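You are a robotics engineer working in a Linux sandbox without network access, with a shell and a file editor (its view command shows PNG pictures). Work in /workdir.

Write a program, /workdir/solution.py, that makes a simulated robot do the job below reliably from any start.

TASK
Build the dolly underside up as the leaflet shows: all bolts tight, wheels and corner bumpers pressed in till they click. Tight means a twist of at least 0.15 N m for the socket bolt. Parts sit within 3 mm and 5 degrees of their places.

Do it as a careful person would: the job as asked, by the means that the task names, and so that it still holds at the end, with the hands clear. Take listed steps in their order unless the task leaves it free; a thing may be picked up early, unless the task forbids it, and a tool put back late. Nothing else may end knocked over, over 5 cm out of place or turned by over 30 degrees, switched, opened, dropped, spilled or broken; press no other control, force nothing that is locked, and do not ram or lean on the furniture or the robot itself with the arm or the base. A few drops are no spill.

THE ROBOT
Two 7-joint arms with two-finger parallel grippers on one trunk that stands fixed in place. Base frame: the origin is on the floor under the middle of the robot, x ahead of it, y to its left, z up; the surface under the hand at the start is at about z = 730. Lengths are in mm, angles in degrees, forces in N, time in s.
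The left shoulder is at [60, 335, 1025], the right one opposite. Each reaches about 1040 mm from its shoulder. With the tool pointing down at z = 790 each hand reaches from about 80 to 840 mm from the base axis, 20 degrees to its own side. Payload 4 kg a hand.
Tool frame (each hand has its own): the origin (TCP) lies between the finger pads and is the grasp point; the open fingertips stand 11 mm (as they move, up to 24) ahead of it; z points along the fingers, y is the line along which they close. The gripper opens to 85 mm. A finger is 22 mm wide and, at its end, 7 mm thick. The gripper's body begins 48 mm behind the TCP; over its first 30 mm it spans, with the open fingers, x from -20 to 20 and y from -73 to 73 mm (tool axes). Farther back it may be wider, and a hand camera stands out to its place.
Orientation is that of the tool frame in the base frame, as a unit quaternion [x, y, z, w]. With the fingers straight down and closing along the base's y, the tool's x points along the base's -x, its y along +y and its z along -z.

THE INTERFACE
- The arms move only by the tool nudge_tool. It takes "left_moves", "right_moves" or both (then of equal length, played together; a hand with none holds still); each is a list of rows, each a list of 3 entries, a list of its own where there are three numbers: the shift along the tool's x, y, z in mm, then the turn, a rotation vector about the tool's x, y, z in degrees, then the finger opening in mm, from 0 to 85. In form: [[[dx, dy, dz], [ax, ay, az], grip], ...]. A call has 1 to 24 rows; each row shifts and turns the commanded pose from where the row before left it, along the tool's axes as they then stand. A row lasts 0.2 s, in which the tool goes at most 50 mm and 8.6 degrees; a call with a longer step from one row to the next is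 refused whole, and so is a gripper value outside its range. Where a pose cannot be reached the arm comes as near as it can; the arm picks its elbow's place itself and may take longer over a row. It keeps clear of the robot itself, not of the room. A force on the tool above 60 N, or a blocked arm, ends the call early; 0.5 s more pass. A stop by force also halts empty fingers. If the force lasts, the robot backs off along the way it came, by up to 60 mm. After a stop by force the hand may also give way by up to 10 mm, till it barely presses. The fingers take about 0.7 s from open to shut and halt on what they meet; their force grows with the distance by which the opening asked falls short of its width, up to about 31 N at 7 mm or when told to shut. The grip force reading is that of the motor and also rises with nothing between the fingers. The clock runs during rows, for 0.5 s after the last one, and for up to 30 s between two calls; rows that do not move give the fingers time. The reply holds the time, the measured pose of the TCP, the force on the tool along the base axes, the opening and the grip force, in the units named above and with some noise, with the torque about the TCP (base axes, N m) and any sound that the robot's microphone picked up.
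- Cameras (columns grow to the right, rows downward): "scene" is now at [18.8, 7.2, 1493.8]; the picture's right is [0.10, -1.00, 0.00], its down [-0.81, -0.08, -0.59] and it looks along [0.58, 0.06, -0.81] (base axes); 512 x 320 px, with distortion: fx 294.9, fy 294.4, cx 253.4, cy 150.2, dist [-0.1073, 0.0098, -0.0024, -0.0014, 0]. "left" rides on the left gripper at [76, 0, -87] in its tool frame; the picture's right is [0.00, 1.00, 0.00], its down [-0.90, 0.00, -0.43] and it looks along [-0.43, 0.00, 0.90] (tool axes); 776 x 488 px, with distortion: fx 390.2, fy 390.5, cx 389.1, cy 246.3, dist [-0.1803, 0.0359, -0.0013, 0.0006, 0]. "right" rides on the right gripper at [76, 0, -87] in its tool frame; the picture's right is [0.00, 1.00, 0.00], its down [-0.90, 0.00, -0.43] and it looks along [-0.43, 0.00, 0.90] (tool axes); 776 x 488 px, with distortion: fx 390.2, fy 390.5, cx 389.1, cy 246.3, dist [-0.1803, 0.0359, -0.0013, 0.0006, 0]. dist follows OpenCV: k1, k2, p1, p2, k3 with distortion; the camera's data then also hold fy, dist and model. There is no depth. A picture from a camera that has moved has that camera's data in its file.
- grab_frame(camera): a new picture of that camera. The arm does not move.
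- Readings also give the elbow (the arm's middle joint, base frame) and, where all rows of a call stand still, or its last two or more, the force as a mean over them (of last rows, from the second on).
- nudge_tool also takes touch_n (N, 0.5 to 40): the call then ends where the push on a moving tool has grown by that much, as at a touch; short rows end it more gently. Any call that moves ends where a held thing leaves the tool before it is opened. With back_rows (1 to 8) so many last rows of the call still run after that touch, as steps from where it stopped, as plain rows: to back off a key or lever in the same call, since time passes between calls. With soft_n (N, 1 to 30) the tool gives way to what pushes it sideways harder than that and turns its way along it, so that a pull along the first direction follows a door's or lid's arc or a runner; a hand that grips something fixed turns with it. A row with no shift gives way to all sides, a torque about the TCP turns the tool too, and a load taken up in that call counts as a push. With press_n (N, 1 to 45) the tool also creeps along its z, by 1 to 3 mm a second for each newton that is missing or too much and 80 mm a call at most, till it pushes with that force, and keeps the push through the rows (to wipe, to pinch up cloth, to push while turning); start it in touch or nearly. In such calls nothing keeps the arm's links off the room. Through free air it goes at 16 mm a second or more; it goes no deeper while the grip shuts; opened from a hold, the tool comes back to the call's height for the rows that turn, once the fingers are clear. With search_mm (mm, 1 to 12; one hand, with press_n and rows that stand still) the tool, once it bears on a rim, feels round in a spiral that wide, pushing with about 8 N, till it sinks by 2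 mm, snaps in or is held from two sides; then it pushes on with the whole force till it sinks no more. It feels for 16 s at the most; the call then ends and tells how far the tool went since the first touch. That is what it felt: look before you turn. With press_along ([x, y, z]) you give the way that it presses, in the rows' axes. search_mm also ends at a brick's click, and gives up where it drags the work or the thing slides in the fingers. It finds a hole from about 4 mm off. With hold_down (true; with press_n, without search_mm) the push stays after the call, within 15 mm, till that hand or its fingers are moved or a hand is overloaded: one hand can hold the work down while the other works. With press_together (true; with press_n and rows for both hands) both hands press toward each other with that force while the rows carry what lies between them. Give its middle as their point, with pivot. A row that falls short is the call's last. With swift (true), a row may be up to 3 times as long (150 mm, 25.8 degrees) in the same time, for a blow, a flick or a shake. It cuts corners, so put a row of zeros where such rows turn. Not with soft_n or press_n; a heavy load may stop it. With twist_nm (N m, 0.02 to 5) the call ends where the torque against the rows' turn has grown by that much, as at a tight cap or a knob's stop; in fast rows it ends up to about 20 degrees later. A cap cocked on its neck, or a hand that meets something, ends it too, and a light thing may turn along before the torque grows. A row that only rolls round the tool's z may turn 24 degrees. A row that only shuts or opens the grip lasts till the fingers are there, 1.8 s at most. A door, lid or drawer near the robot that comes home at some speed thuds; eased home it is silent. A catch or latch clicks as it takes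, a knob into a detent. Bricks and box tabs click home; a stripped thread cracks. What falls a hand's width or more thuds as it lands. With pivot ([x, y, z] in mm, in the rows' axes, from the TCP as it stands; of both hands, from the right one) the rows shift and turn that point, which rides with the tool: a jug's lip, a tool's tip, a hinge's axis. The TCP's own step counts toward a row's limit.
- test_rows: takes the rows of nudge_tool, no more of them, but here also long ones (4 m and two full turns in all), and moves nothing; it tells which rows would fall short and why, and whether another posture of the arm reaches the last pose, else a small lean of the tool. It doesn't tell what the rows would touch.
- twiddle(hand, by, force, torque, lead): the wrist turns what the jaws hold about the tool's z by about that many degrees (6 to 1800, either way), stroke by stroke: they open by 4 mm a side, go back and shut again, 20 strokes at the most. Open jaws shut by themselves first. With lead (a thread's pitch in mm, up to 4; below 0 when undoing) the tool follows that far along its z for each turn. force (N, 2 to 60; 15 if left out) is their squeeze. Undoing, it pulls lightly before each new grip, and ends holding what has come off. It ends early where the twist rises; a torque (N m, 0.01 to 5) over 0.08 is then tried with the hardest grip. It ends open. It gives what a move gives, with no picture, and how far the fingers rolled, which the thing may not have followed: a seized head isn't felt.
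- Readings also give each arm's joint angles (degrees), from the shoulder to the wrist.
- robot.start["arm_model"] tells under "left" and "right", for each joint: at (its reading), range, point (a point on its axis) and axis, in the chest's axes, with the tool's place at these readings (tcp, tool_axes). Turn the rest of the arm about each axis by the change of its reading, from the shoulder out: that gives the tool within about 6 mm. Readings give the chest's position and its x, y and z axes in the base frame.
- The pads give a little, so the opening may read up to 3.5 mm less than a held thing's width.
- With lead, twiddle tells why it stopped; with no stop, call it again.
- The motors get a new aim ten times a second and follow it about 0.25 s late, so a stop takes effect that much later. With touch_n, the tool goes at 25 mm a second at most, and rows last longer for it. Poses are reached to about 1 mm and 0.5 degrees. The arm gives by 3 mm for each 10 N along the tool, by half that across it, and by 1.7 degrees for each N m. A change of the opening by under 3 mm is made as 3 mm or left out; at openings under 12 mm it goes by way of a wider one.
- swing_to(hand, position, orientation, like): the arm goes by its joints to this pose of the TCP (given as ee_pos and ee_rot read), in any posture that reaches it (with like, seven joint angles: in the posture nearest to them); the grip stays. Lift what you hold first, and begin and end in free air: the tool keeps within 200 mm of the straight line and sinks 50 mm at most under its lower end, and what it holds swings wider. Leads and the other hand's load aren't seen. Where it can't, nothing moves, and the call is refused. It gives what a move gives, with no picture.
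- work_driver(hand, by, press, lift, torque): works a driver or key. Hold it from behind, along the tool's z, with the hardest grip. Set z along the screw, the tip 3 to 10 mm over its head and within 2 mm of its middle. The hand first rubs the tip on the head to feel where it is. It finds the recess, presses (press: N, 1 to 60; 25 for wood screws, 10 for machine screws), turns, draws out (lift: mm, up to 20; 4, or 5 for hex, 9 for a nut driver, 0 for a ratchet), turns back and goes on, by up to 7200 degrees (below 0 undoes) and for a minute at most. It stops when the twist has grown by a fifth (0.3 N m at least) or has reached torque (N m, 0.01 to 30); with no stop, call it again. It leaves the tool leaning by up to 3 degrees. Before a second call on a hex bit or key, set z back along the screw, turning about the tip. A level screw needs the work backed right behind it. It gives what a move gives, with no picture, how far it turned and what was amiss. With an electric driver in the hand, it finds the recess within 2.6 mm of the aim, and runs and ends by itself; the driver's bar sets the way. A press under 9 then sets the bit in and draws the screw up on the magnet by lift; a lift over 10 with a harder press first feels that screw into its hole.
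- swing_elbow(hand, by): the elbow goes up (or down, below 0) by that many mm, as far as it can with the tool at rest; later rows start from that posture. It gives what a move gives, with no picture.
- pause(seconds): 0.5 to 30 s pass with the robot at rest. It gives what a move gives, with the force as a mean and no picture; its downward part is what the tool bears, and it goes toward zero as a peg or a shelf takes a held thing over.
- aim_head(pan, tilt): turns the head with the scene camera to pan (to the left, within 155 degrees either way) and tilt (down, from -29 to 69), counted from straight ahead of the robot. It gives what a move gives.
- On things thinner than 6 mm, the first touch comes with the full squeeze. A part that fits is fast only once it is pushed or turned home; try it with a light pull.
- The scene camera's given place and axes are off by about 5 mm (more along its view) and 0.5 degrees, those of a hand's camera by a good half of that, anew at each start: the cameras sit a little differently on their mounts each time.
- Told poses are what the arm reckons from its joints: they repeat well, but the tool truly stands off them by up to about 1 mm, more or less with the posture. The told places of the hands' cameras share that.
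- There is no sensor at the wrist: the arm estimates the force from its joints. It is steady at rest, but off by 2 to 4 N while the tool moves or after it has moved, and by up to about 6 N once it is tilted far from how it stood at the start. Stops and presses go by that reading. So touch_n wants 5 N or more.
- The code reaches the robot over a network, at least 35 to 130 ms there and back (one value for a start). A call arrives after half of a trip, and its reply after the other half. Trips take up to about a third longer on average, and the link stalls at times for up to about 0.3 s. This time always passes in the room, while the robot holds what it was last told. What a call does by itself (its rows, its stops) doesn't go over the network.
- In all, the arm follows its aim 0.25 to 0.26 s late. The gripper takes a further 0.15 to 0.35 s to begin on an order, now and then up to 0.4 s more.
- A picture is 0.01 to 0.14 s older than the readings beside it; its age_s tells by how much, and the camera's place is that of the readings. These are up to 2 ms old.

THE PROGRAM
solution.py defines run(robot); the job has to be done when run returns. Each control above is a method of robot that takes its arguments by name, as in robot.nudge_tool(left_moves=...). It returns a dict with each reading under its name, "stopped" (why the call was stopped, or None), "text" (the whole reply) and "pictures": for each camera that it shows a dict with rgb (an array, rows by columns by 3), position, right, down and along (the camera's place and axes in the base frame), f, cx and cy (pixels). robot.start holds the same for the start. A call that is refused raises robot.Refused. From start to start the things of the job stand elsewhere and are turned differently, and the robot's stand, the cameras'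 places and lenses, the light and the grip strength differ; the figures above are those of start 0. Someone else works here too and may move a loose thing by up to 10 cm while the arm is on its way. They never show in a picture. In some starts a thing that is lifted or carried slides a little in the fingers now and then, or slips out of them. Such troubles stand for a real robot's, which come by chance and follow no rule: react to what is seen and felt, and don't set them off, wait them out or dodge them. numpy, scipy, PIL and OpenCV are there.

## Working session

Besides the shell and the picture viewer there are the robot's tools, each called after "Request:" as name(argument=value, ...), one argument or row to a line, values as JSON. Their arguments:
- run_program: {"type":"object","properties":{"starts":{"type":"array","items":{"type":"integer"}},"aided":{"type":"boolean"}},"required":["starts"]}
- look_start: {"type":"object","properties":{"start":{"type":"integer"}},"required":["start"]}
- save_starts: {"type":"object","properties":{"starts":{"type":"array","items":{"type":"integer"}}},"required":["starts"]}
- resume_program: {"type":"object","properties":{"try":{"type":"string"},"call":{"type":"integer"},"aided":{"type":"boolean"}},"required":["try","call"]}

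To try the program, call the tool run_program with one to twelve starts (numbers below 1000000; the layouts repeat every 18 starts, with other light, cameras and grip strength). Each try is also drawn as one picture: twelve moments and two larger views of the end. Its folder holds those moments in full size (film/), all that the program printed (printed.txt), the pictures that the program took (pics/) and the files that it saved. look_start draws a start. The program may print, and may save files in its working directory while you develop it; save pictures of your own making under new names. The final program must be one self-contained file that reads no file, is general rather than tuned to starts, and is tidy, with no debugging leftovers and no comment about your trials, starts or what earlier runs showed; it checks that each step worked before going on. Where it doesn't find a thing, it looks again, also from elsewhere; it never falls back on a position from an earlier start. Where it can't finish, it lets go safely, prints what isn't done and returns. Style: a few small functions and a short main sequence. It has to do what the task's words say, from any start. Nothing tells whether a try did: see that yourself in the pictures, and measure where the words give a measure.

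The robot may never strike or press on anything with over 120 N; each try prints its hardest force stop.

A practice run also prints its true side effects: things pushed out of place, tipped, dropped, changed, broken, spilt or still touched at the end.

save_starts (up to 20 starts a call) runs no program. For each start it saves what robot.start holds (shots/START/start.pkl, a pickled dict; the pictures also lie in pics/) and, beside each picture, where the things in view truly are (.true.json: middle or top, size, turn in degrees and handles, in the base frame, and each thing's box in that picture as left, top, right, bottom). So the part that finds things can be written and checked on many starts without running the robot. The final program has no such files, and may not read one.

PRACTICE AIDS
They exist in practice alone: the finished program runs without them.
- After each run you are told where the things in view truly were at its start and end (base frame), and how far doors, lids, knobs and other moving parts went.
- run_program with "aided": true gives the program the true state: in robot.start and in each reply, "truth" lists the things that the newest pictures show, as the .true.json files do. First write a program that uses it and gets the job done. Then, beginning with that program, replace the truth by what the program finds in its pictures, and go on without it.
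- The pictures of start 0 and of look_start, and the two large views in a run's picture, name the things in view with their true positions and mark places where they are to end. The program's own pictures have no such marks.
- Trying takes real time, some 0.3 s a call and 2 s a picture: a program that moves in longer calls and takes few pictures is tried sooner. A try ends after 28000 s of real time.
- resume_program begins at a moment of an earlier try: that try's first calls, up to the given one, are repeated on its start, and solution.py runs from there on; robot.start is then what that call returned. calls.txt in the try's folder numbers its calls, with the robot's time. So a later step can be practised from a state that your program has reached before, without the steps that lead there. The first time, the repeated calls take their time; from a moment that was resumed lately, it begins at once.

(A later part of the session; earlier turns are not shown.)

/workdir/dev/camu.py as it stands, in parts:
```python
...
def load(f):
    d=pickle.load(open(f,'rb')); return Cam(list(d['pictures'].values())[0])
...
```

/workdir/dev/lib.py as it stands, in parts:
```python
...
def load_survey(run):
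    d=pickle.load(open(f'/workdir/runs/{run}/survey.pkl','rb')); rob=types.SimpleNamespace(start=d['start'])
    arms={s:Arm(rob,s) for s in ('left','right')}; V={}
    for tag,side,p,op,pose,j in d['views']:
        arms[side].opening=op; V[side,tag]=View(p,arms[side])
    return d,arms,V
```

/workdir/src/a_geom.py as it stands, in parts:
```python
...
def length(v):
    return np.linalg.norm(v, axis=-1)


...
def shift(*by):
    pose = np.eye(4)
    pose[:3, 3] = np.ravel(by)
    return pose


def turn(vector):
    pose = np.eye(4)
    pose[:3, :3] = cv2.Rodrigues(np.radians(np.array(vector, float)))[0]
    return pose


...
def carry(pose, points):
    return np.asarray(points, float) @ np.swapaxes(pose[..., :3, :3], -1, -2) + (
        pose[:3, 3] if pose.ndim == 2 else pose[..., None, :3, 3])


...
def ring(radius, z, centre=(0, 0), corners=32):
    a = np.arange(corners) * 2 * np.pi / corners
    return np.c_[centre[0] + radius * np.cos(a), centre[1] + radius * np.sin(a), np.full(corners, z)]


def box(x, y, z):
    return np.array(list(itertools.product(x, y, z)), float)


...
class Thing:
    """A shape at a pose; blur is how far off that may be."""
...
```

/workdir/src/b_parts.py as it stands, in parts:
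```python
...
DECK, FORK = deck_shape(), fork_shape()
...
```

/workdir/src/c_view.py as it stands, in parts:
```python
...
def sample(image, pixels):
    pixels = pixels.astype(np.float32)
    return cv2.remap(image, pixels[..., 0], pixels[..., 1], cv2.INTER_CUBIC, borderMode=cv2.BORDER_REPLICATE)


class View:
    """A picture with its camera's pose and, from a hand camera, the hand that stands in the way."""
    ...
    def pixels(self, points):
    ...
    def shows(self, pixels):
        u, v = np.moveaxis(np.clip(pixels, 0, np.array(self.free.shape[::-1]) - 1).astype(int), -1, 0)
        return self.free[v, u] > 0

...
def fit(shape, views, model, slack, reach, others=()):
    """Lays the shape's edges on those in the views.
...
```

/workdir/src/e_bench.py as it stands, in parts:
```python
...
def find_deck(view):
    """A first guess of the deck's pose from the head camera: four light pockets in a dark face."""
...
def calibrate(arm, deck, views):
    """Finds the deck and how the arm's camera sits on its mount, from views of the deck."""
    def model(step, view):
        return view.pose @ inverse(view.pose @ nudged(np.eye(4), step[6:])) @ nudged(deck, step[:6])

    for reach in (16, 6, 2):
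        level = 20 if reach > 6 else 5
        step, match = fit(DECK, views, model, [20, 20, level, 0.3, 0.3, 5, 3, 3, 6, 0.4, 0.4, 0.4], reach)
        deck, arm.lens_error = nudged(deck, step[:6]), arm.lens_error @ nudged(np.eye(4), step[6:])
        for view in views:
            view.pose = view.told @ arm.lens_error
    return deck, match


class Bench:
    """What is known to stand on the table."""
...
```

Request:
run_program(
  starts=[0,1,2,3,4,5,6,7,8,9,10,15],
)

```text
start 0: the program ran to its end; ended at 75 s after 57 calls; force stops 0; side effects: none; picture: runs/012_start0/film.png
truly, at the start (base frame, mm): castor fork middle [415.0, 92.0, 764.0], turned 24.0 degrees; castor fork middle [373.0, 207.0, 764.0], turned -92.0 degrees; castor fork middle [680.0, 336.0, 764.0], turned -165.0 degrees; castor fork middle [773.0, 322.0, 752.0], turned 87.0 degrees; socket bolt middle [510.0, -406.0, 741.0], turned -141.0 degrees; castor wheel middle [692.0, 465.0, 759.0], turned 12.0 degrees; corner bumper middle [385.0, -217.0, 750.0], turned 158.0 degrees; socket bolt middle [503.0, -329.0, 747.0], turned 99.0 degrees; castor wheel middle [518.0, 484.0, 759.0], turned 113.0 degrees; corner bumper middle [382.0, -31.0, 750.0], turned -9.0 degrees; socket bolt middle [399.0, -311.0, 747.0], turned 3.0 degrees; castor wheel middle [449.0, 289.0, 759.0], turned 3.0 degrees; corner bumper middle [608.0, -296.0, 750.0], turned 159.0 degrees; socket bolt middle [443.0, -220.0, 747.0], turned 39.0 degrees; castor wheel middle [374.0, 294.0, 759.0], turned -54.0 degrees; corner bumper middle [394.0, -130.0, 750.0], turned 83.0 degrees
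truly, at the end (base frame, mm): castor fork middle [415.0, 92.0, 764.0], turned 24.0 degrees; castor fork middle [373.0, 207.0, 764.0], turned -92.0 degrees; castor fork middle [680.0, 336.0, 764.0], turned -165.0 degrees; castor fork middle [773.0, 322.0, 752.0], turned 87.0 degrees; socket bolt middle [510.0, -406.0, 741.0], turned -142.0 degrees; castor wheel middle [692.0, 465.0, 759.0], turned 12.0 degrees; corner bumper middle [385.0, -217.0, 750.0], turned 158.0 degrees; socket bolt middle [503.0, -329.0, 747.0], turned 99.0 degrees; castor wheel middle [518.0, 484.0, 759.0], turned 113.0 degrees; corner bumper middle [382.0, -31.0, 750.0], turned -9.0 degrees; socket bolt middle [399.0, -311.0, 747.0], turned 3.0 degrees; castor wheel middle [449.0, 289.0, 759.0], turned 3.0 degrees; corner bumper middle [608.0, -296.0, 750.0], turned 159.0 degrees; socket bolt middle [443.0, -220.0, 747.0], turned 39.0 degrees; castor wheel middle [374.0, 294.0, 759.0], turned -54.0 degrees; corner bumper middle [394.0, -130.0, 750.0], turned 83.0 degrees
left [585.2  50.8 760.5] 0.67 [ 0.6  1.3 -3.2 -0.1 -0.1 -0.2] touch 759.8 0.4
right [585.2  50.8 758.3] 0.71 [ 3.7  1.8  2.4 -0.3  0.1 -0.2] touch 759.9 0.7

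start 1: the program ran to its end; ended at 73 s after 57 calls; force stops 0; side effects: none; picture: runs/012_start1/film.png
truly, at the start (base frame, mm): castor fork middle [500.0, 390.0, 764.0], turned -35.0 degrees; castor fork middle [483.0, 499.0, 764.0], turned -95.0 degrees; castor fork middle [857.0, 374.0, 752.0], turned -92.0 degrees; castor fork middle [716.0, 320.0, 764.0], turned -130.0 degrees; socket bolt middle [546.0, -202.0, 747.0], turned -22.0 degrees; castor wheel middle [469.0, 291.0, 759.0], turned -72.0 degrees; corner bumper middle [486.0, -67.0, 750.0], turned 117.0 degrees; socket bolt middle [493.0, 114.0, 747.0], turned 118.0 degrees; castor wheel middle [638.0, 523.0, 759.0], turned 49.0 degrees; corner bumper middle [647.0, -261.0, 750.0], turned 24.0 degrees; socket bolt middle [476.0, -225.0, 747.0], turned 69.0 degrees; castor wheel middle [530.0, 217.0, 759.0], turned 77.0 degrees; corner bumper middle [682.0, -328.0, 750.0], turned 178.0 degrees; socket bolt middle [511.0, 143.0, 747.0], turned -39.0 degrees; castor wheel middle [840.0, 524.0, 749.0], turned -156.0 degrees; corner bumper middle [486.0, -1.0, 750.0], turned 62.0 degrees
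truly, at the end (base frame, mm): castor fork middle [500.0, 390.0, 764.0], turned -35.0 degrees; castor fork middle [483.0, 499.0, 764.0], turned -95.0 degrees; castor fork middle [857.0, 374.0, 752.0], turned -92.0 degrees; castor fork middle [716.0, 320.0, 764.0], turned -130.0 degrees; socket bolt middle [546.0, -202.0, 747.0], turned -22.0 degrees; castor wheel middle [469.0, 291.0, 759.0], turned -72.0 degrees; corner bumper middle [486.0, -67.0, 750.0], turned 117.0 degrees; socket bolt middle [493.0, 114.0, 747.0], turned 118.0 degrees; castor wheel middle [638.0, 523.0, 759.0], turned 49.0 degrees; corner bumper middle [647.0, -261.0, 750.0], turned 24.0 degrees; castor wheel middle [530.0, 217.0, 759.0], turned 77.0 degrees; corner bumper middle [682.0, -328.0, 750.0], turned 178.0 degrees; socket bolt middle [511.0, 143.0, 747.0], turned -39.0 degrees; castor wheel middle [840.0, 524.0, 749.0], turned -156.0 degrees; corner bumper middle [486.0, -1.0, 750.0], turned 62.0 degrees; dolly board middle [645.0, 100.0, 760.0], turned -90.0 degrees
left [685.   99.9 760.7] 0.71 [-1.3  1.3 -2.7 -0.1 -0.1  0.2] touch 759.7 0.3
right [685.1 100.8 757.5] 0.62 [-1.6  1.8  3.6 -0.5 -0.  -0.1] touch 759.4 2.8

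start 2: the program ran to its end; ended at 71 s after 57 calls; force stops 0; side effects: none; picture: runs/012_start2/film.png
truly, at the start (base frame, mm): castor fork middle [523.0, 422.0, 764.0], turned -118.0 degrees; castor fork middle [825.0, 530.0, 764.0], turned 111.0 degrees; castor fork middle [698.0, 366.0, 764.0], turned -96.0 degrees; castor fork middle [790.0, 335.0, 764.0], turned 31.0 degrees; socket bolt middle [545.0, 27.0, 747.0], turned 3.0 degrees; castor wheel middle [482.0, 198.0, 759.0], turned -37.0 degrees; corner bumper middle [508.0, -237.0, 750.0], turned -20.0 degrees; socket bolt middle [634.0, -140.0, 747.0], turned 100.0 degrees; castor wheel middle [722.0, 561.0, 749.0], turned 98.0 degrees; corner bumper middle [485.0, -70.0, 750.0], turned 148.0 degrees; socket bolt middle [532.0, -144.0, 747.0], turned 164.0 degrees; castor wheel middle [588.0, 328.0, 759.0], turned 72.0 degrees; corner bumper middle [607.0, -196.0, 750.0], turned -144.0 degrees; socket bolt middle [541.0, 157.0, 747.0], turned 75.0 degrees; castor wheel middle [548.0, 519.0, 759.0], turned -14.0 degrees; corner bumper middle [494.0, -295.0, 750.0], turned 10.0 degrees
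truly, at the end (base frame, mm): castor fork middle [523.0, 422.0, 764.0], turned -118.0 degrees; castor fork middle [825.0, 530.0, 764.0], turned 111.0 degrees; castor fork middle [698.0, 366.0, 764.0], turned -96.0 degrees; castor fork middle [790.0, 335.0, 764.0], turned 31.0 degrees; socket bolt middle [545.0, 27.0, 747.0], turned 3.0 degrees; castor wheel middle [482.0, 198.0, 759.0], turned -37.0 degrees; corner bumper middle [508.0, -237.0, 750.0], turned -20.0 degrees; socket bolt middle [634.0, -140.0, 747.0], turned 100.0 degrees; castor wheel middle [722.0, 561.0, 749.0], turned 98.0 degrees; corner bumper middle [485.0, -70.0, 750.0], turned 148.0 degrees; socket bolt middle [532.0, -144.0, 747.0], turned 164.0 degrees; castor wheel middle [588.0, 328.0, 759.0], turned 72.0 degrees; corner bumper middle [607.0, -196.0, 750.0], turned -144.0 degrees; socket bolt middle [541.0, 157.0, 747.0], turned 75.0 degrees; castor wheel middle [548.0, 519.0, 759.0], turned -14.0 degrees; corner bumper middle [494.0, -295.0, 750.0], turned 10.0 degrees
left [684.8 100.3 759.9] 0.71 [-2.4  1.4  4.8 -0.2  0.2  0.1] touch 759.6 -0.5
right [684.6 100.9 757.9] 0.66 [ 0.8 -3.  -3.8  0.1 -0.1 -0.1] touch 759.5 -0.3

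start 3: the program ran to its end; ended at 88 s after 57 calls; force stops 0; side effects: none; picture: runs/012_start3/film.png
truly, at the start (base frame, mm): castor fork middle [364.0, -29.0, 764.0], turned 143.0 degrees; castor fork middle [393.0, 255.0, 764.0], turned -32.0 degrees; castor fork middle [632.0, 223.0, 764.0], turned 14.0 degrees; castor fork middle [642.0, 300.0, 764.0], turned 165.0 degrees; socket bolt middle [358.0, -108.0, 747.0], turned 43.0 degrees; castor wheel middle [340.0, 460.0, 749.0], turned -16.0 degrees; corner bumper middle [381.0, -455.0, 748.0], turned 119.0 degrees; socket bolt middle [374.0, -386.0, 747.0], turned 98.0 degrees; castor wheel middle [442.0, 462.0, 754.0], turned 107.0 degrees; corner bumper middle [366.0, -322.0, 750.0], turned 101.0 degrees; socket bolt middle [348.0, 61.0, 747.0], turned 175.0 degrees; castor wheel middle [548.0, 460.0, 749.0], turned 93.0 degrees; corner bumper middle [589.0, -434.0, 750.0], turned -51.0 degrees; socket bolt middle [345.0, -274.0, 747.0], turned 175.0 degrees; castor wheel middle [690.0, 416.0, 749.0], turned -2.0 degrees; corner bumper middle [518.0, -403.0, 750.0], turned -132.0 degrees
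truly, at the end (base frame, mm): castor fork middle [364.0, -29.0, 764.0], turned 143.0 degrees; castor fork middle [393.0, 255.0, 764.0], turned -32.0 degrees; castor fork middle [632.0, 223.0, 764.0], turned 13.0 degrees; castor fork middle [642.0, 300.0, 764.0], turned 165.0 degrees; socket bolt middle [358.0, -108.0, 747.0], turned 43.0 degrees; castor wheel middle [340.0, 460.0, 749.0], turned -16.0 degrees; corner bumper middle [381.0, -455.0, 748.0], turned 119.0 degrees; socket bolt middle [374.0, -386.0, 747.0], turned 98.0 degrees; castor wheel middle [442.0, 463.0, 754.0], turned 107.0 degrees; corner bumper middle [366.0, -322.0, 750.0], turned 101.0 degrees; socket bolt middle [348.0, 61.0, 747.0], turned 175.0 degrees; castor wheel middle [548.0, 460.0, 749.0], turned 93.0 degrees; corner bumper middle [589.0, -434.0, 750.0], turned -51.0 degrees; socket bolt middle [345.0, -274.0, 747.0], turned 175.0 degrees; castor wheel middle [690.0, 416.0, 749.0], turned -2.0 degrees; corner bumper middle [518.0, -403.0, 750.0], turned -132.0 degrees
left [534.9   0.4 761.3] 0.73 [-0.7  1.6  5.4 -0.2  0.1  0.1] touch 760.2 -0.1
right [534.7   0.5 758.1] 0.72 [-1.2 -3.1  0.4 -0.1  0.3 -0.3] touch 759.8 -0.6

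start 4: the program ran to its end; ended at 72 s after 57 calls; force stops 0; side effects: none; picture: runs/012_start4/film.png
truly, at the start (base frame, mm): castor fork middle [343.0, 407.0, 764.0], turned 88.0 degrees; castor fork middle [466.0, 370.0, 764.0], turned -61.0 degrees; castor fork middle [548.0, 416.0, 764.0], turned -96.0 degrees; castor fork middle [662.0, 467.0, 764.0], turned 9.0 degrees; socket bolt middle [352.0, -163.0, 747.0], turned -12.0 degrees; castor wheel middle [329.0, 295.0, 759.0], turned 82.0 degrees; corner bumper middle [501.0, -235.0, 750.0], turned -43.0 degrees; socket bolt middle [583.0, -215.0, 747.0], turned 107.0 degrees; castor wheel middle [522.0, 610.0, 749.0], turned 88.0 degrees; corner bumper middle [512.0, -137.0, 750.0], turned -173.0 degrees; socket bolt middle [399.0, 8.0, 747.0], turned 86.0 degrees; castor wheel middle [324.0, 539.0, 759.0], turned -25.0 degrees; corner bumper middle [366.0, -230.0, 750.0], turned 103.0 degrees; socket bolt middle [404.0, 202.0, 747.0], turned 107.0 degrees; castor wheel middle [648.0, 546.0, 759.0], turned -136.0 degrees; corner bumper middle [438.0, -305.0, 748.0], turned -160.0 degrees
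truly, at the end (base frame, mm): castor fork middle [343.0, 407.0, 764.0], turned 88.0 degrees; castor fork middle [466.0, 370.0, 764.0], turned -61.0 degrees; castor fork middle [548.0, 416.0, 764.0], turned -96.0 degrees; castor fork middle [662.0, 467.0, 764.0], turned 9.0 degrees; socket bolt middle [352.0, -163.0, 747.0], turned -12.0 degrees; castor wheel middle [329.0, 295.0, 759.0], turned 82.0 degrees; corner bumper middle [501.0, -235.0, 750.0], turned -43.0 degrees; socket bolt middle [583.0, -215.0, 747.0], turned 107.0 degrees; castor wheel middle [522.0, 610.0, 749.0], turned 88.0 degrees; corner bumper middle [512.0, -137.0, 750.0], turned -173.0 degrees; socket bolt middle [399.0, 8.0, 747.0], turned 86.0 degrees; castor wheel middle [324.0, 539.0, 759.0], turned -25.0 degrees; corner bumper middle [366.0, -230.0, 750.0], turned 103.0 degrees; socket bolt middle [404.0, 202.0, 747.0], turned 107.0 degrees; castor wheel middle [648.0, 546.0, 759.0], turned -136.0 degrees; corner bumper middle [438.0, -305.0, 748.0], turned -160.0 degrees
left [534.6 149.6 760.4] 0.68 [-0.4 -0.7  5.   0.  -0.1 -0.1] touch 759.9 1.7
right [536.  150.1 759. ] 0.73 [ 4.   0.2  1.   0.2  0.1 -0.2] touch 760.1 0.4

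start 5: the program ran to its end; ended at 74 s after 57 calls; force stops 0; side effects: none; picture: runs/012_start5/film.png
truly, at the start (base frame, mm): castor fork middle [441.0, 219.0, 764.0], turned 72.0 degrees; castor fork middle [368.0, 52.0, 764.0], turned 6.0 degrees; castor fork middle [736.0, 266.0, 752.0], turned -18.0 degrees; castor fork middle [631.0, 266.0, 764.0], turned -86.0 degrees; socket bolt middle [550.0, -427.0, 747.0], turned 65.0 degrees; castor wheel middle [524.0, 267.0, 759.0], turned -114.0 degrees; corner bumper middle [388.0, -259.0, 750.0], turned -13.0 degrees; socket bolt middle [464.0, -356.0, 747.0], turned 50.0 degrees; castor wheel middle [357.0, 200.0, 759.0], turned -78.0 degrees; corner bumper middle [347.0, -103.0, 750.0], turned -175.0 degrees; socket bolt middle [619.0, -361.0, 747.0], turned -5.0 degrees; castor wheel middle [465.0, 386.0, 759.0], turned 116.0 degrees; corner bumper middle [591.0, -432.0, 750.0], turned -4.0 degrees; socket bolt middle [355.0, -388.0, 747.0], turned -8.0 degrees; castor wheel middle [659.0, 444.0, 759.0], turned 40.0 degrees; corner bumper middle [504.0, -419.0, 750.0], turned -107.0 degrees
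truly, at the end (base frame, mm): castor fork middle [441.0, 219.0, 764.0], turned 72.0 degrees; castor fork middle [368.0, 52.0, 764.0], turned 6.0 degrees; castor fork middle [736.0, 266.0, 752.0], turned -18.0 degrees; castor fork middle [631.0, 266.0, 764.0], turned -86.0 degrees; castor wheel middle [524.0, 267.0, 759.0], turned -114.0 degrees; corner bumper middle [388.0, -259.0, 750.0], turned -13.0 degrees; socket bolt middle [464.0, -356.0, 747.0], turned 50.0 degrees; castor wheel middle [357.0, 200.0, 759.0], turned -78.0 degrees; corner bumper middle [347.0, -103.0, 750.0], turned -175.0 degrees; socket bolt middle [619.0, -361.0, 747.0], turned -5.0 degrees; castor wheel middle [465.0, 386.0, 759.0], turned 116.0 degrees; corner bumper middle [591.0, -432.0, 750.0], turned -4.0 degrees; socket bolt middle [355.0, -388.0, 747.0], turned -8.0 degrees; castor wheel middle [659.0, 444.0, 759.0], turned 40.0 degrees; corner bumper middle [504.0, -419.0, 750.0], turned -107.0 degrees; dolly board middle [495.0, 0.0, 760.0], turned -90.0 degrees
left [535.3   0.2 759.7] 0.71 [  2.9  -2.1 -11.2   0.1  -0.2   0.2] touch 760.1 1.4
right [535.4   0.3 758.3] 0.68 [-1.8 -0.9  3.1 -0.1 -0.  -0.3] touch 759.8 1.7

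start 6: the program ran to its end; ended at 84 s after 57 calls; force stops 0; side effects: none; picture: runs/012_start6/film.png
truly, at the start (base frame, mm): castor fork middle [465.0, 247.0, 764.0], turned 43.0 degrees; castor fork middle [573.0, 266.0, 764.0], turned -82.0 degrees; castor fork middle [661.0, 241.0, 764.0], turned 98.0 degrees; castor fork middle [771.0, 291.0, 764.0], turned -72.0 degrees; socket bolt middle [467.0, -301.0, 747.0], turned -5.0 degrees; castor wheel middle [470.0, 417.0, 759.0], turned -141.0 degrees; corner bumper middle [469.0, -430.0, 750.0], turned 180.0 degrees; socket bolt middle [431.0, -216.0, 747.0], turned 9.0 degrees; castor wheel middle [700.0, 448.0, 759.0], turned -164.0 degrees; corner bumper middle [509.0, -294.0, 750.0], turned 77.0 degrees; socket bolt middle [406.0, -81.0, 742.0], turned 178.0 degrees; castor wheel middle [590.0, 373.0, 759.0], turned -1.0 degrees; corner bumper middle [622.0, -356.0, 750.0], turned 88.0 degrees; socket bolt middle [430.0, -158.0, 747.0], turned 49.0 degrees; castor wheel middle [606.0, 460.0, 749.0], turned -171.0 degrees; corner bumper middle [459.0, -70.0, 750.0], turned -81.0 degrees
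truly, at the end (base frame, mm): castor fork middle [465.0, 247.0, 764.0], turned 43.0 degrees; castor fork middle [573.0, 266.0, 764.0], turned -82.0 degrees; castor fork middle [661.0, 241.0, 764.0], turned 98.0 degrees; castor fork middle [771.0, 291.0, 764.0], turned -72.0 degrees; socket bolt middle [467.0, -301.0, 747.0], turned -5.0 degrees; castor wheel middle [470.0, 417.0, 759.0], turned -141.0 degrees; corner bumper middle [469.0, -430.0, 750.0], turned 180.0 degrees; socket bolt middle [431.0, -216.0, 747.0], turned 9.0 degrees; castor wheel middle [700.0, 448.0, 759.0], turned -164.0 degrees; corner bumper middle [509.0, -294.0, 750.0], turned 77.0 degrees; socket bolt middle [406.0, -81.0, 742.0], turned 178.0 degrees; castor wheel middle [590.0, 373.0, 759.0], turned -1.0 degrees; corner bumper middle [622.0, -356.0, 750.0], turned 88.0 degrees; socket bolt middle [430.0, -158.0, 747.0], turned 49.0 degrees; castor wheel middle [606.0, 460.0, 749.0], turned -171.0 degrees; corner bumper middle [459.0, -70.0, 750.0], turned -81.0 degrees
left [635.4  -0.9 759.5] 0.7 [-3.   1.7 -0.2  0.   0.3  0.2] touch 759.9 -0.2
right [634.7  -0.7 759. ] 0.68 [ 4.2 -2.8  1.1 -0.1  0.   0.2] touch 759.9 1.0

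start 7: the program ran to its end; ended at 69 s after 57 calls; force stops 0; side effects: none; picture: runs/012_start7/film.png
truly, at the start (base frame, mm): castor fork middle [351.0, 100.0, 764.0], turned -45.0 degrees; castor fork middle [465.0, 296.0, 764.0], turned 7.0 degrees; castor fork middle [548.0, 366.0, 764.0], turned -96.0 degrees; castor fork middle [636.0, 319.0, 764.0], turned -69.0 degrees; socket bolt middle [387.0, -329.0, 747.0], turned 172.0 degrees; castor wheel middle [410.0, 516.0, 759.0], turned -104.0 degrees; corner bumper middle [357.0, -29.0, 750.0], turned 21.0 degrees; socket bolt middle [424.0, -75.0, 747.0], turned 80.0 degrees; castor wheel middle [460.0, 445.0, 759.0], turned 2.0 degrees; corner bumper middle [438.0, -295.0, 750.0], turned 136.0 degrees; socket bolt middle [503.0, -328.0, 747.0], turned 40.0 degrees; castor wheel middle [690.0, 494.0, 749.0], turned 143.0 degrees; corner bumper middle [333.0, -237.0, 750.0], turned 146.0 degrees; socket bolt middle [582.0, -311.0, 747.0], turned 96.0 degrees; castor wheel middle [344.0, 316.0, 759.0], turned 82.0 degrees; corner bumper middle [324.0, -102.0, 750.0], turned -178.0 degrees
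truly, at the end (base frame, mm): castor fork middle [351.0, 100.0, 764.0], turned -45.0 degrees; castor fork middle [465.0, 296.0, 764.0], turned 7.0 degrees; castor fork middle [548.0, 366.0, 764.0], turned -96.0 degrees; castor fork middle [636.0, 319.0, 764.0], turned -69.0 degrees; castor wheel middle [410.0, 516.0, 759.0], turned -104.0 degrees; corner bumper middle [357.0, -29.0, 750.0], turned 21.0 degrees; socket bolt middle [424.0, -75.0, 747.0], turned 80.0 degrees; castor wheel middle [460.0, 445.0, 759.0], turned 2.0 degrees; corner bumper middle [438.0, -295.0, 750.0], turned 136.0 degrees; castor wheel middle [690.0, 494.0, 749.0], turned 143.0 degrees; corner bumper middle [333.0, -237.0, 750.0], turned 146.0 degrees; socket bolt middle [582.0, -311.0, 747.0], turned 96.0 degrees; castor wheel middle [344.0, 316.0, 759.0], turned 82.0 degrees; corner bumper middle [324.0, -102.0, 750.0], turned -178.0 degrees; dolly board middle [495.0, 100.0, 760.0], turned -90.0 degrees; dolly deck middle [535.0, 100.0, 758.0], turned -90.0 degrees
left [534.7 100.5 759.7] 0.62 [-0.6 -2.7 -8.   0.   0.1 -0.2] touch 759.9 -2.0
right [534.8 101.7 758.3] 0.65 [ 0.8 -2.5  4.1  0.1  0.  -0.1] touch 760.1 0.7

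start 8: the program ran to its end; ended at 73 s after 57 calls; force stops 0; side effects: none; picture: runs/012_start8/film.png
truly, at the start (base frame, mm): castor fork middle [460.0, 327.0, 764.0], turned 2.0 degrees; castor fork middle [440.0, 464.0, 764.0], turned 6.0 degrees; castor fork middle [648.0, 366.0, 764.0], turned -96.0 degrees; castor fork middle [769.0, 365.0, 764.0], turned 33.0 degrees; socket bolt middle [501.0, 91.0, 747.0], turned 166.0 degrees; castor wheel middle [610.0, 546.0, 759.0], turned -170.0 degrees; corner bumper middle [475.0, -68.0, 750.0], turned 79.0 degrees; socket bolt middle [484.0, -309.0, 747.0], turned -85.0 degrees; castor wheel middle [479.0, 202.0, 759.0], turned -53.0 degrees; corner bumper middle [437.0, -233.0, 750.0], turned -154.0 degrees; socket bolt middle [444.0, 138.0, 747.0], turned -6.0 degrees; castor wheel middle [792.0, 462.0, 754.0], turned 66.0 degrees; corner bumper middle [485.0, -153.0, 750.0], turned -176.0 degrees; socket bolt middle [446.0, 97.0, 747.0], turned 140.0 degrees; castor wheel middle [693.0, 544.0, 759.0], turned 98.0 degrees; corner bumper middle [685.0, -319.0, 750.0], turned 180.0 degrees
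truly, at the end (base frame, mm): castor fork middle [460.0, 327.0, 764.0], turned 2.0 degrees; castor fork middle [440.0, 464.0, 764.0], turned 6.0 degrees; castor fork middle [648.0, 366.0, 764.0], turned -96.0 degrees; castor fork middle [769.0, 365.0, 764.0], turned 33.0 degrees; socket bolt middle [501.0, 91.0, 747.0], turned 166.0 degrees; castor wheel middle [610.0, 546.0, 759.0], turned -170.0 degrees; corner bumper middle [475.0, -68.0, 750.0], turned 79.0 degrees; socket bolt middle [484.0, -309.0, 747.0], turned -85.0 degrees; castor wheel middle [479.0, 202.0, 759.0], turned -53.0 degrees; corner bumper middle [437.0, -233.0, 750.0], turned -154.0 degrees; socket bolt middle [444.0, 138.0, 747.0], turned -6.0 degrees; castor wheel middle [792.0, 462.0, 754.0], turned 66.0 degrees; corner bumper middle [485.0, -153.0, 750.0], turned -176.0 degrees; socket bolt middle [446.0, 97.0, 747.0], turned 140.0 degrees; castor wheel middle [693.0, 544.0, 759.0], turned 98.0 degrees; corner bumper middle [685.0, -319.0, 750.0], turned 180.0 degrees
left [635.4 101.2 761.3] 0.73 [ 3.6 -1.4  3.  -0.3  0.1 -0.3] touch 760.0 1.6
right [635.  100.1 758.2] 0.61 [ 2.9  0.2 -5.8 -0.   0.1 -0.3] touch 759.8 0.5

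start 9: the program ran to its end; ended at 73 s after 57 calls; force stops 0; side effects: none; picture: runs/012_start9/film.png
truly, at the start (base frame, mm): castor fork middle [619.0, 335.0, 764.0], turned 44.0 degrees; castor fork middle [471.0, 446.0, 764.0], turned 89.0 degrees; castor fork middle [709.0, 398.0, 764.0], turned -90.0 degrees; castor fork middle [856.0, 375.0, 759.0], turned -10.0 degrees; socket bolt middle [560.0, -286.0, 747.0], turned 62.0 degrees; castor wheel middle [513.0, 560.0, 749.0], turned -155.0 degrees; corner bumper middle [735.0, -334.0, 750.0], turned 8.0 degrees; socket bolt middle [470.0, 159.0, 747.0], turned 6.0 degrees; castor wheel middle [637.0, 560.0, 749.0], turned -113.0 degrees; corner bumper middle [680.0, -300.0, 750.0], turned -13.0 degrees; socket bolt middle [539.0, -177.0, 747.0], turned -72.0 degrees; castor wheel middle [475.0, 294.0, 759.0], turned 45.0 degrees; corner bumper middle [485.0, -211.0, 750.0], turned -101.0 degrees; socket bolt middle [758.0, -281.0, 747.0], turned 121.0 degrees; corner bumper middle [488.0, -57.0, 750.0], turned 112.0 degrees; hex key middle [780.0, -135.0, 805.0], turned -90.0 degrees
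truly, at the end (base frame, mm): castor fork middle [619.0, 335.0, 764.0], turned 44.0 degrees; castor fork middle [471.0, 446.0, 764.0], turned 89.0 degrees; castor fork middle [709.0, 398.0, 764.0], turned -90.0 degrees; castor fork middle [856.0, 375.0, 759.0], turned -10.0 degrees; castor wheel middle [513.0, 560.0, 749.0], turned -155.0 degrees; corner bumper middle [735.0, -334.0, 750.0], turned 8.0 degrees; socket bolt middle [470.0, 159.0, 747.0], turned 6.0 degrees; castor wheel middle [637.0, 560.0, 749.0], turned -113.0 degrees; corner bumper middle [680.0, -300.0, 750.0], turned -13.0 degrees; socket bolt middle [539.0, -177.0, 747.0], turned -72.0 degrees; castor wheel middle [475.0, 294.0, 759.0], turned 45.0 degrees; corner bumper middle [485.0, -211.0, 750.0], turned -101.0 degrees; socket bolt middle [758.0, -281.0, 747.0], turned 121.0 degrees; castor wheel middle [842.0, 455.0, 754.0], turned 108.0 degrees; corner bumper middle [488.0, -57.0, 750.0], turned 112.0 degrees; dolly board middle [645.0, 100.0, 760.0], turned -90.0 degrees
left [685.4 100.5 761.4] 0.74 [ 1.4 -2.4 -1.2  0.1 -0.   0. ] touch 760.0 -0.5
right [684.3 100.7 758.4] 0.63 [-5.2 -0.7 -2.6 -0.1  0.3  0. ] touch 759.8 0.9

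start 10: the program ran to its end; ended at 70 s after 57 calls; force stops 0; side effects: none; picture: runs/012_start10/film.png
truly, at the start (base frame, mm): castor fork middle [447.0, 343.0, 764.0], turned -90.0 degrees; castor fork middle [529.0, 336.0, 764.0], turned 97.0 degrees; castor fork middle [647.0, 268.0, 764.0], turned 145.0 degrees; castor fork middle [653.0, 357.0, 764.0], turned -166.0 degrees; socket bolt middle [497.0, -338.0, 747.0], turned -38.0 degrees; castor wheel middle [778.0, 482.0, 759.0], turned 37.0 degrees; corner bumper middle [479.0, -198.0, 750.0], turned -171.0 degrees; socket bolt middle [447.0, -307.0, 747.0], turned 30.0 degrees; castor wheel middle [659.0, 513.0, 753.0], turned 117.0 degrees; corner bumper middle [493.0, -399.0, 750.0], turned -47.0 degrees; socket bolt middle [462.0, -337.0, 747.0], turned 69.0 degrees; castor wheel middle [588.0, 513.0, 753.0], turned -27.0 degrees; corner bumper middle [667.0, -378.0, 750.0], turned 133.0 degrees; socket bolt middle [602.0, -252.0, 747.0], turned -64.0 degrees; castor wheel middle [757.0, 406.0, 759.0], turned -104.0 degrees; corner bumper middle [471.0, -265.0, 750.0], turned -97.0 degrees
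truly, at the end (base frame, mm): castor fork middle [447.0, 343.0, 764.0], turned -90.0 degrees; castor fork middle [529.0, 336.0, 764.0], turned 97.0 degrees; castor fork middle [647.0, 268.0, 764.0], turned 145.0 degrees; castor fork middle [653.0, 357.0, 764.0], turned -166.0 degrees; castor wheel middle [778.0, 482.0, 759.0], turned 37.0 degrees; corner bumper middle [479.0, -198.0, 750.0], turned -171.0 degrees; castor wheel middle [659.0, 513.0, 753.0], turned 117.0 degrees; corner bumper middle [493.0, -399.0, 750.0], turned -47.0 degrees; castor wheel middle [588.0, 513.0, 753.0], turned -27.0 degrees; corner bumper middle [667.0, -378.0, 750.0], turned 133.0 degrees; socket bolt middle [602.0, -252.0, 747.0], turned -64.0 degrees; castor wheel middle [757.0, 406.0, 759.0], turned -104.0 degrees; corner bumper middle [471.0, -265.0, 750.0], turned -97.0 degrees; dolly board middle [595.0, 50.0, 760.0], turned -90.0 degrees; dolly deck middle [635.0, 50.0, 758.0], turned -90.0 degrees; hex key middle [730.0, -185.0, 805.0], turned -90.0 degrees
left [634.6  50.5 760.7] 0.73 [ 0.2 -0.8  1.1  0.1 -0.2 -0.2] touch 759.6 1.4
right [634.3  50.1 758.7] 0.71 [ 1.4 -0.  -3.8 -0.2  0.1 -0. ] touch 759.7 2.0

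start 15: the program ran to its end; ended at 82 s after 57 calls; force stops 0; side effects: none; picture: runs/012_start15/film.png
truly, at the start (base frame, mm): castor fork middle [347.0, 354.0, 764.0], turned 176.0 degrees; castor fork middle [451.0, 407.0, 764.0], turned 41.0 degrees; castor fork middle [548.0, 366.0, 764.0], turned -96.0 degrees; castor fork middle [649.0, 391.0, 764.0], turned -97.0 degrees; socket bolt middle [378.0, -336.0, 747.0], turned 47.0 degrees; castor wheel middle [357.0, 461.0, 759.0], turned 45.0 degrees; corner bumper middle [478.0, -205.0, 750.0], turned 37.0 degrees; socket bolt middle [388.0, 63.0, 747.0], turned -16.0 degrees; castor wheel middle [613.0, 560.0, 749.0], turned 43.0 degrees; corner bumper middle [377.0, 9.0, 750.0], turned -72.0 degrees; socket bolt middle [357.0, -38.0, 747.0], turned -166.0 degrees; castor wheel middle [371.0, 563.0, 753.0], turned 160.0 degrees; corner bumper middle [366.0, -177.0, 750.0], turned -156.0 degrees; socket bolt middle [483.0, -85.0, 747.0], turned 1.0 degrees; castor wheel middle [466.0, 318.0, 759.0], turned -172.0 degrees; corner bumper middle [349.0, -116.0, 750.0], turned -125.0 degrees
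truly, at the end (base frame, mm): castor fork middle [347.0, 354.0, 764.0], turned 176.0 degrees; castor fork middle [451.0, 407.0, 764.0], turned 41.0 degrees; castor fork middle [548.0, 366.0, 764.0], turned -96.0 degrees; castor fork middle [649.0, 391.0, 764.0], turned -97.0 degrees; socket bolt middle [378.0, -336.0, 747.0], turned 47.0 degrees; castor wheel middle [357.0, 461.0, 759.0], turned 45.0 degrees; corner bumper middle [478.0, -205.0, 750.0], turned 37.0 degrees; socket bolt middle [388.0, 63.0, 747.0], turned -16.0 degrees; castor wheel middle [613.0, 560.0, 749.0], turned 43.0 degrees; corner bumper middle [377.0, 9.0, 750.0], turned -72.0 degrees; socket bolt middle [357.0, -38.0, 747.0], turned -166.0 degrees; castor wheel middle [371.0, 563.0, 753.0], turned 160.0 degrees; corner bumper middle [366.0, -177.0, 750.0], turned -156.0 degrees; socket bolt middle [483.0, -85.0, 747.0], turned 1.0 degrees; castor wheel middle [466.0, 318.0, 759.0], turned -172.0 degrees; corner bumper middle [349.0, -116.0, 750.0], turned -125.0 degrees
left [535.3 101.2 760.2] 0.73 [ 1.   0.4 -1.   0.   0.4  0.2] touch 759.6 0.2
right [534.8  99.6 758.5] 0.64 [-0.5  3.5  2.7 -0.4 -0.4  0. ] touch 759.7 1.6
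```

```bash
cd /workdir; python3 - <<'E'
s=open('src/e_bench.py').read()
s=s.replace('''        level = 20 if reach > 6 else 5
        step, match = fit(DECK, views, model, [20, 20, level, 0.3, 0.3, 5, 3, 3, 6, 0.4, 0.4, 0.4], reach)''','''        step, match = fit(DECK, views, model, [20, 20, 0.02, 0.02, 0.02, 5, 3, 3, 6, 0.4, 0.4, 0.4], reach)''')
open('src/e_bench.py','w').write(s)
E
cat >> dev/lib.py <<'E'
NAMES={'castor fork':'fork','socket bolt':'bolt','castor wheel':'wheel','corner bumper':'bumper'}
def truth(s):
    out=[]
    for f in sorted(glob.glob(f'/workdir/shots/{s%18}/pics/*.true.json')):
        for t in json.load(open(f))['things']:
            if t['name'] in NAMES and not any(o[0]==NAMES[t['name']] and length(o[1]-t['centre'])<3 for o in out): out.append((NAMES[t['name']],np.array(t['centre']),t['yaw'],t['tilt']))
    return out
def survey(s,run='012'):
    import os
    d,arms,V=load_survey(f'{run}_start{s}'); f=f'/workdir/view/cal{run}_{s}.pkl'
    if not os.path.exists(f):
        D=find_deck(View(d['scene'])); ms=[]
        for side,a in arms.items(): D,m=calibrate(a,D,[v for (sd,t),v in V.items() if sd==side and t>=2]); ms.append((m,D[:3,3]))
        pickle.dump((D,{k:a.lens_error for k,a in arms.items()}),open(f,'wb')); print(s,ms)
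    D,E=pickle.load(open(f,'rb'))
    for (side,t),v in V.items(): v.pose=v.told@E[side]; v.key=side,t
    B=Bench(types.SimpleNamespace(start=d['start'])); B.deck=Thing(DECK,D)
    for a in B.arms: a.lens_error=E[a.side]
    return B,list(V.values())
S12=[0,1,2,3,4,5,6,7,8,9,10,15]
E
cat > dev/t6.py <<'E'
exec(open('/workdir/dev/lib.py').read())
P={}
for s in S12:
    B,V=survey(s); D=B.deck.pose
    for v in V:
        L=np.log(cv2.GaussianBlur(v.rgb.astype(np.float32),(0,0),1.2)+6)
        def get(p):
            px=v.pixels(np.array(p,float)); ok=v.shows(px)&((np.array(p)-v.eye)@v.pose[:3,2]>100); return sample(L,px[None])[0][ok]
        mat=get(carry(D,box(np.arange(-210,140,12),np.r_[-440:-240:12,180:440:12,],[-18]).tolist()+box(np.arange(-215,-130,12),np.r_[-180:180:12],[-18]).tolist()))
        if len(mat)<20: continue
        ref=np.median(mat,0)
        def add(k,x): P.setdefault(k,[]).append(x-ref)
        add('mat',mat[::10]); add('wood',get(carry(D,box(np.arange(-210,140,50),[-540,540],[-30])))); add('deck',get(carry(D,box([-90,0,90],[-20,0,20],[0])))); add('pocket',get(carry(D,box([-58,58],[-90,90],[-5]))))
        for k,c,yaw,tilt in truth(s):
            if k=='fork' and tilt==0: add(k,get(carry(shift(c)@turn(Z*yaw),box([5,15,37],[-15,0,15],[-17])))); add('ear',get(carry(shift(c)@turn(Z*yaw),box([-20],[-14,14],[-3]))))
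            if k=='bolt': add(k,get([c]))
            if k=='wheel' and tilt==90: add(k,get(c+ring(21,10,corners=6))); add('hub',get(c+ring(12,10,corners=4)))
            if k=='bumper' and tilt==0: add(k,get(c+ring(12,8,corners=6)))
for k,x in P.items():
    x=np.vstack(x); q=lambda a:np.percentile(a,[1,5,25,50,75,95,99]); print(f'{k:7}',len(x),'L',q(x.mean(1)),'RG',q(x[:,0]-x[:,1]),'BG',q(x[:,2]-x[:,1]))
E
python3 dev/t6.py
```

```text
0 [(np.float64(0.6620971102171321), array([585.35,  50.75, 760.03])), (np.float64(0.6630321653171316), array([584.75,  50.54, 759.97]))]
1 [(np.float64(0.6983636373395816), array([685.25,  99.82, 760.02])), (np.float64(0.5183012140580923), array([684.17, 100.4 , 759.94]))]
2 [(np.float64(0.7074507334882001), array([684.7 , 100.27, 759.99])), (np.float64(0.6027324751827191), array([684.04, 100.65, 759.93]))]
3 [(np.float64(0.6888072575902962), array([535.36,   0.2 , 760.07])), (np.float64(0.6610508315462169), array([534.1 ,   0.19, 760.  ]))]
4 [(np.float64(0.6761773502611333), array([534.7 , 149.53, 760.02])), (np.float64(0.7220445343302746), array([535.72, 149.97, 759.99]))]
5 [(np.float64(0.706359747494943), array([535.16,   0.3 , 759.98])), (np.float64(0.624233127525457), array([534.87,  -0.07, 759.9 ]))]
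6 [(np.float64(0.6941980087286753), array([635.17,  -0.87, 759.98])), (np.float64(0.6622395953668956), array([634.37,  -0.85, 759.92]))]
7 [(np.float64(0.6215590893474812), array([534.63, 100.56, 759.98])), (np.float64(0.5988717008918905), array([534.29, 101.49, 759.91]))]
8 [(np.float64(0.6875138962586144), array([635.9 , 101.05, 760.07])), (np.float64(0.5429971075541272), array([634.43,  99.73, 759.98]))]
9 [(np.float64(0.6940637926706537), array([685.95, 100.32, 760.06])), (np.float64(0.5755414426543677), array([683.78, 100.43, 759.98]))]
10 [(np.float64(0.7129002494612539), array([634.8 ,  50.36, 760.05])), (np.float64(0.6837479292502807), array([633.96,  49.87, 760.  ]))]
15 [(np.float64(0.7303152167804191), array([535.34, 101.19, 760.01])), (np.float64(0.5901069992553264), array([534.34,  99.3 , 759.94]))]
mat     10219 L [-0.96 -0.38 -0.09  0.    0.07  0.2   0.5 ] RG [-0.06 -0.04 -0.02 -0.01  0.    0.14  0.87] BG [-0.78 -0.05 -0.01  0.    0.02  0.07  0.1 ]
wood    471 L [-0.47 -0.38 -0.18 -0.07  0.04  0.13  0.18] RG [0.19 0.21 0.24 0.26 0.27 0.28 0.29] BG [-0.22 -0.21 -0.19 -0.16 -0.12 -0.1  -0.08]
deck    1255 L [-0.69 -0.61 -0.43 -0.34 -0.12  0.01  0.06] RG [0.09 0.1  0.12 0.13 0.15 0.19 0.21] BG [-0.04 -0.03 -0.    0.02  0.03  0.05  0.08]
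pocket  510 L [0.11 0.29 0.46 0.52 0.58 0.63 0.67] RG [-0.02  0.04  0.09  0.11  0.13  0.15  0.17] BG [-0.16 -0.14 -0.1  -0.08 -0.07 -0.02  0.02]
fork    2913 L [-0.44 -0.2  -0.02  0.13  0.41  0.67  0.75] RG [-0.04  0.02  0.05  0.06  0.07  0.09  0.13] BG [0.01 0.05 0.07 0.08 0.09 0.11 0.13]
ear     604 L [-1.   -0.68 -0.45 -0.29 -0.16  0.18  0.56] RG [-0.03 -0.01  0.01  0.03  0.05  0.09  0.15] BG [-0.02 -0.    0.04  0.07  0.1   0.13  0.15]
bolt    245 L [-2.38 -2.07 -1.75 -1.57 -1.17 -0.51 -0.1 ] RG [0.01 0.03 0.06 0.08 0.1  0.15 0.22] BG [-0.09 -0.    0.06  0.1   0.13  0.16  0.19]
wheel   786 L [-0.67 -0.56 -0.32 -0.24 -0.16  0.01  0.08] RG [0.43 0.77 0.91 1.   1.07 1.14 1.18] BG [-0.13 -0.1  -0.06 -0.04 -0.02  0.    0.02]
hub     535 L [0.04 0.19 0.4  0.46 0.52 0.62 0.68] RG [0.03 0.04 0.06 0.07 0.08 0.13 0.2 ] BG [0.   0.02 0.04 0.05 0.06 0.07 0.09]
bumper  1137 L [-0.14 -0.01  0.1   0.16  0.22  0.32  0.37] RG [0.09 0.12 0.16 0.18 0.2  0.22 0.22] BG [-1.04 -0.98 -0.91 -0.85 -0.78 -0.64 -0.48]
```

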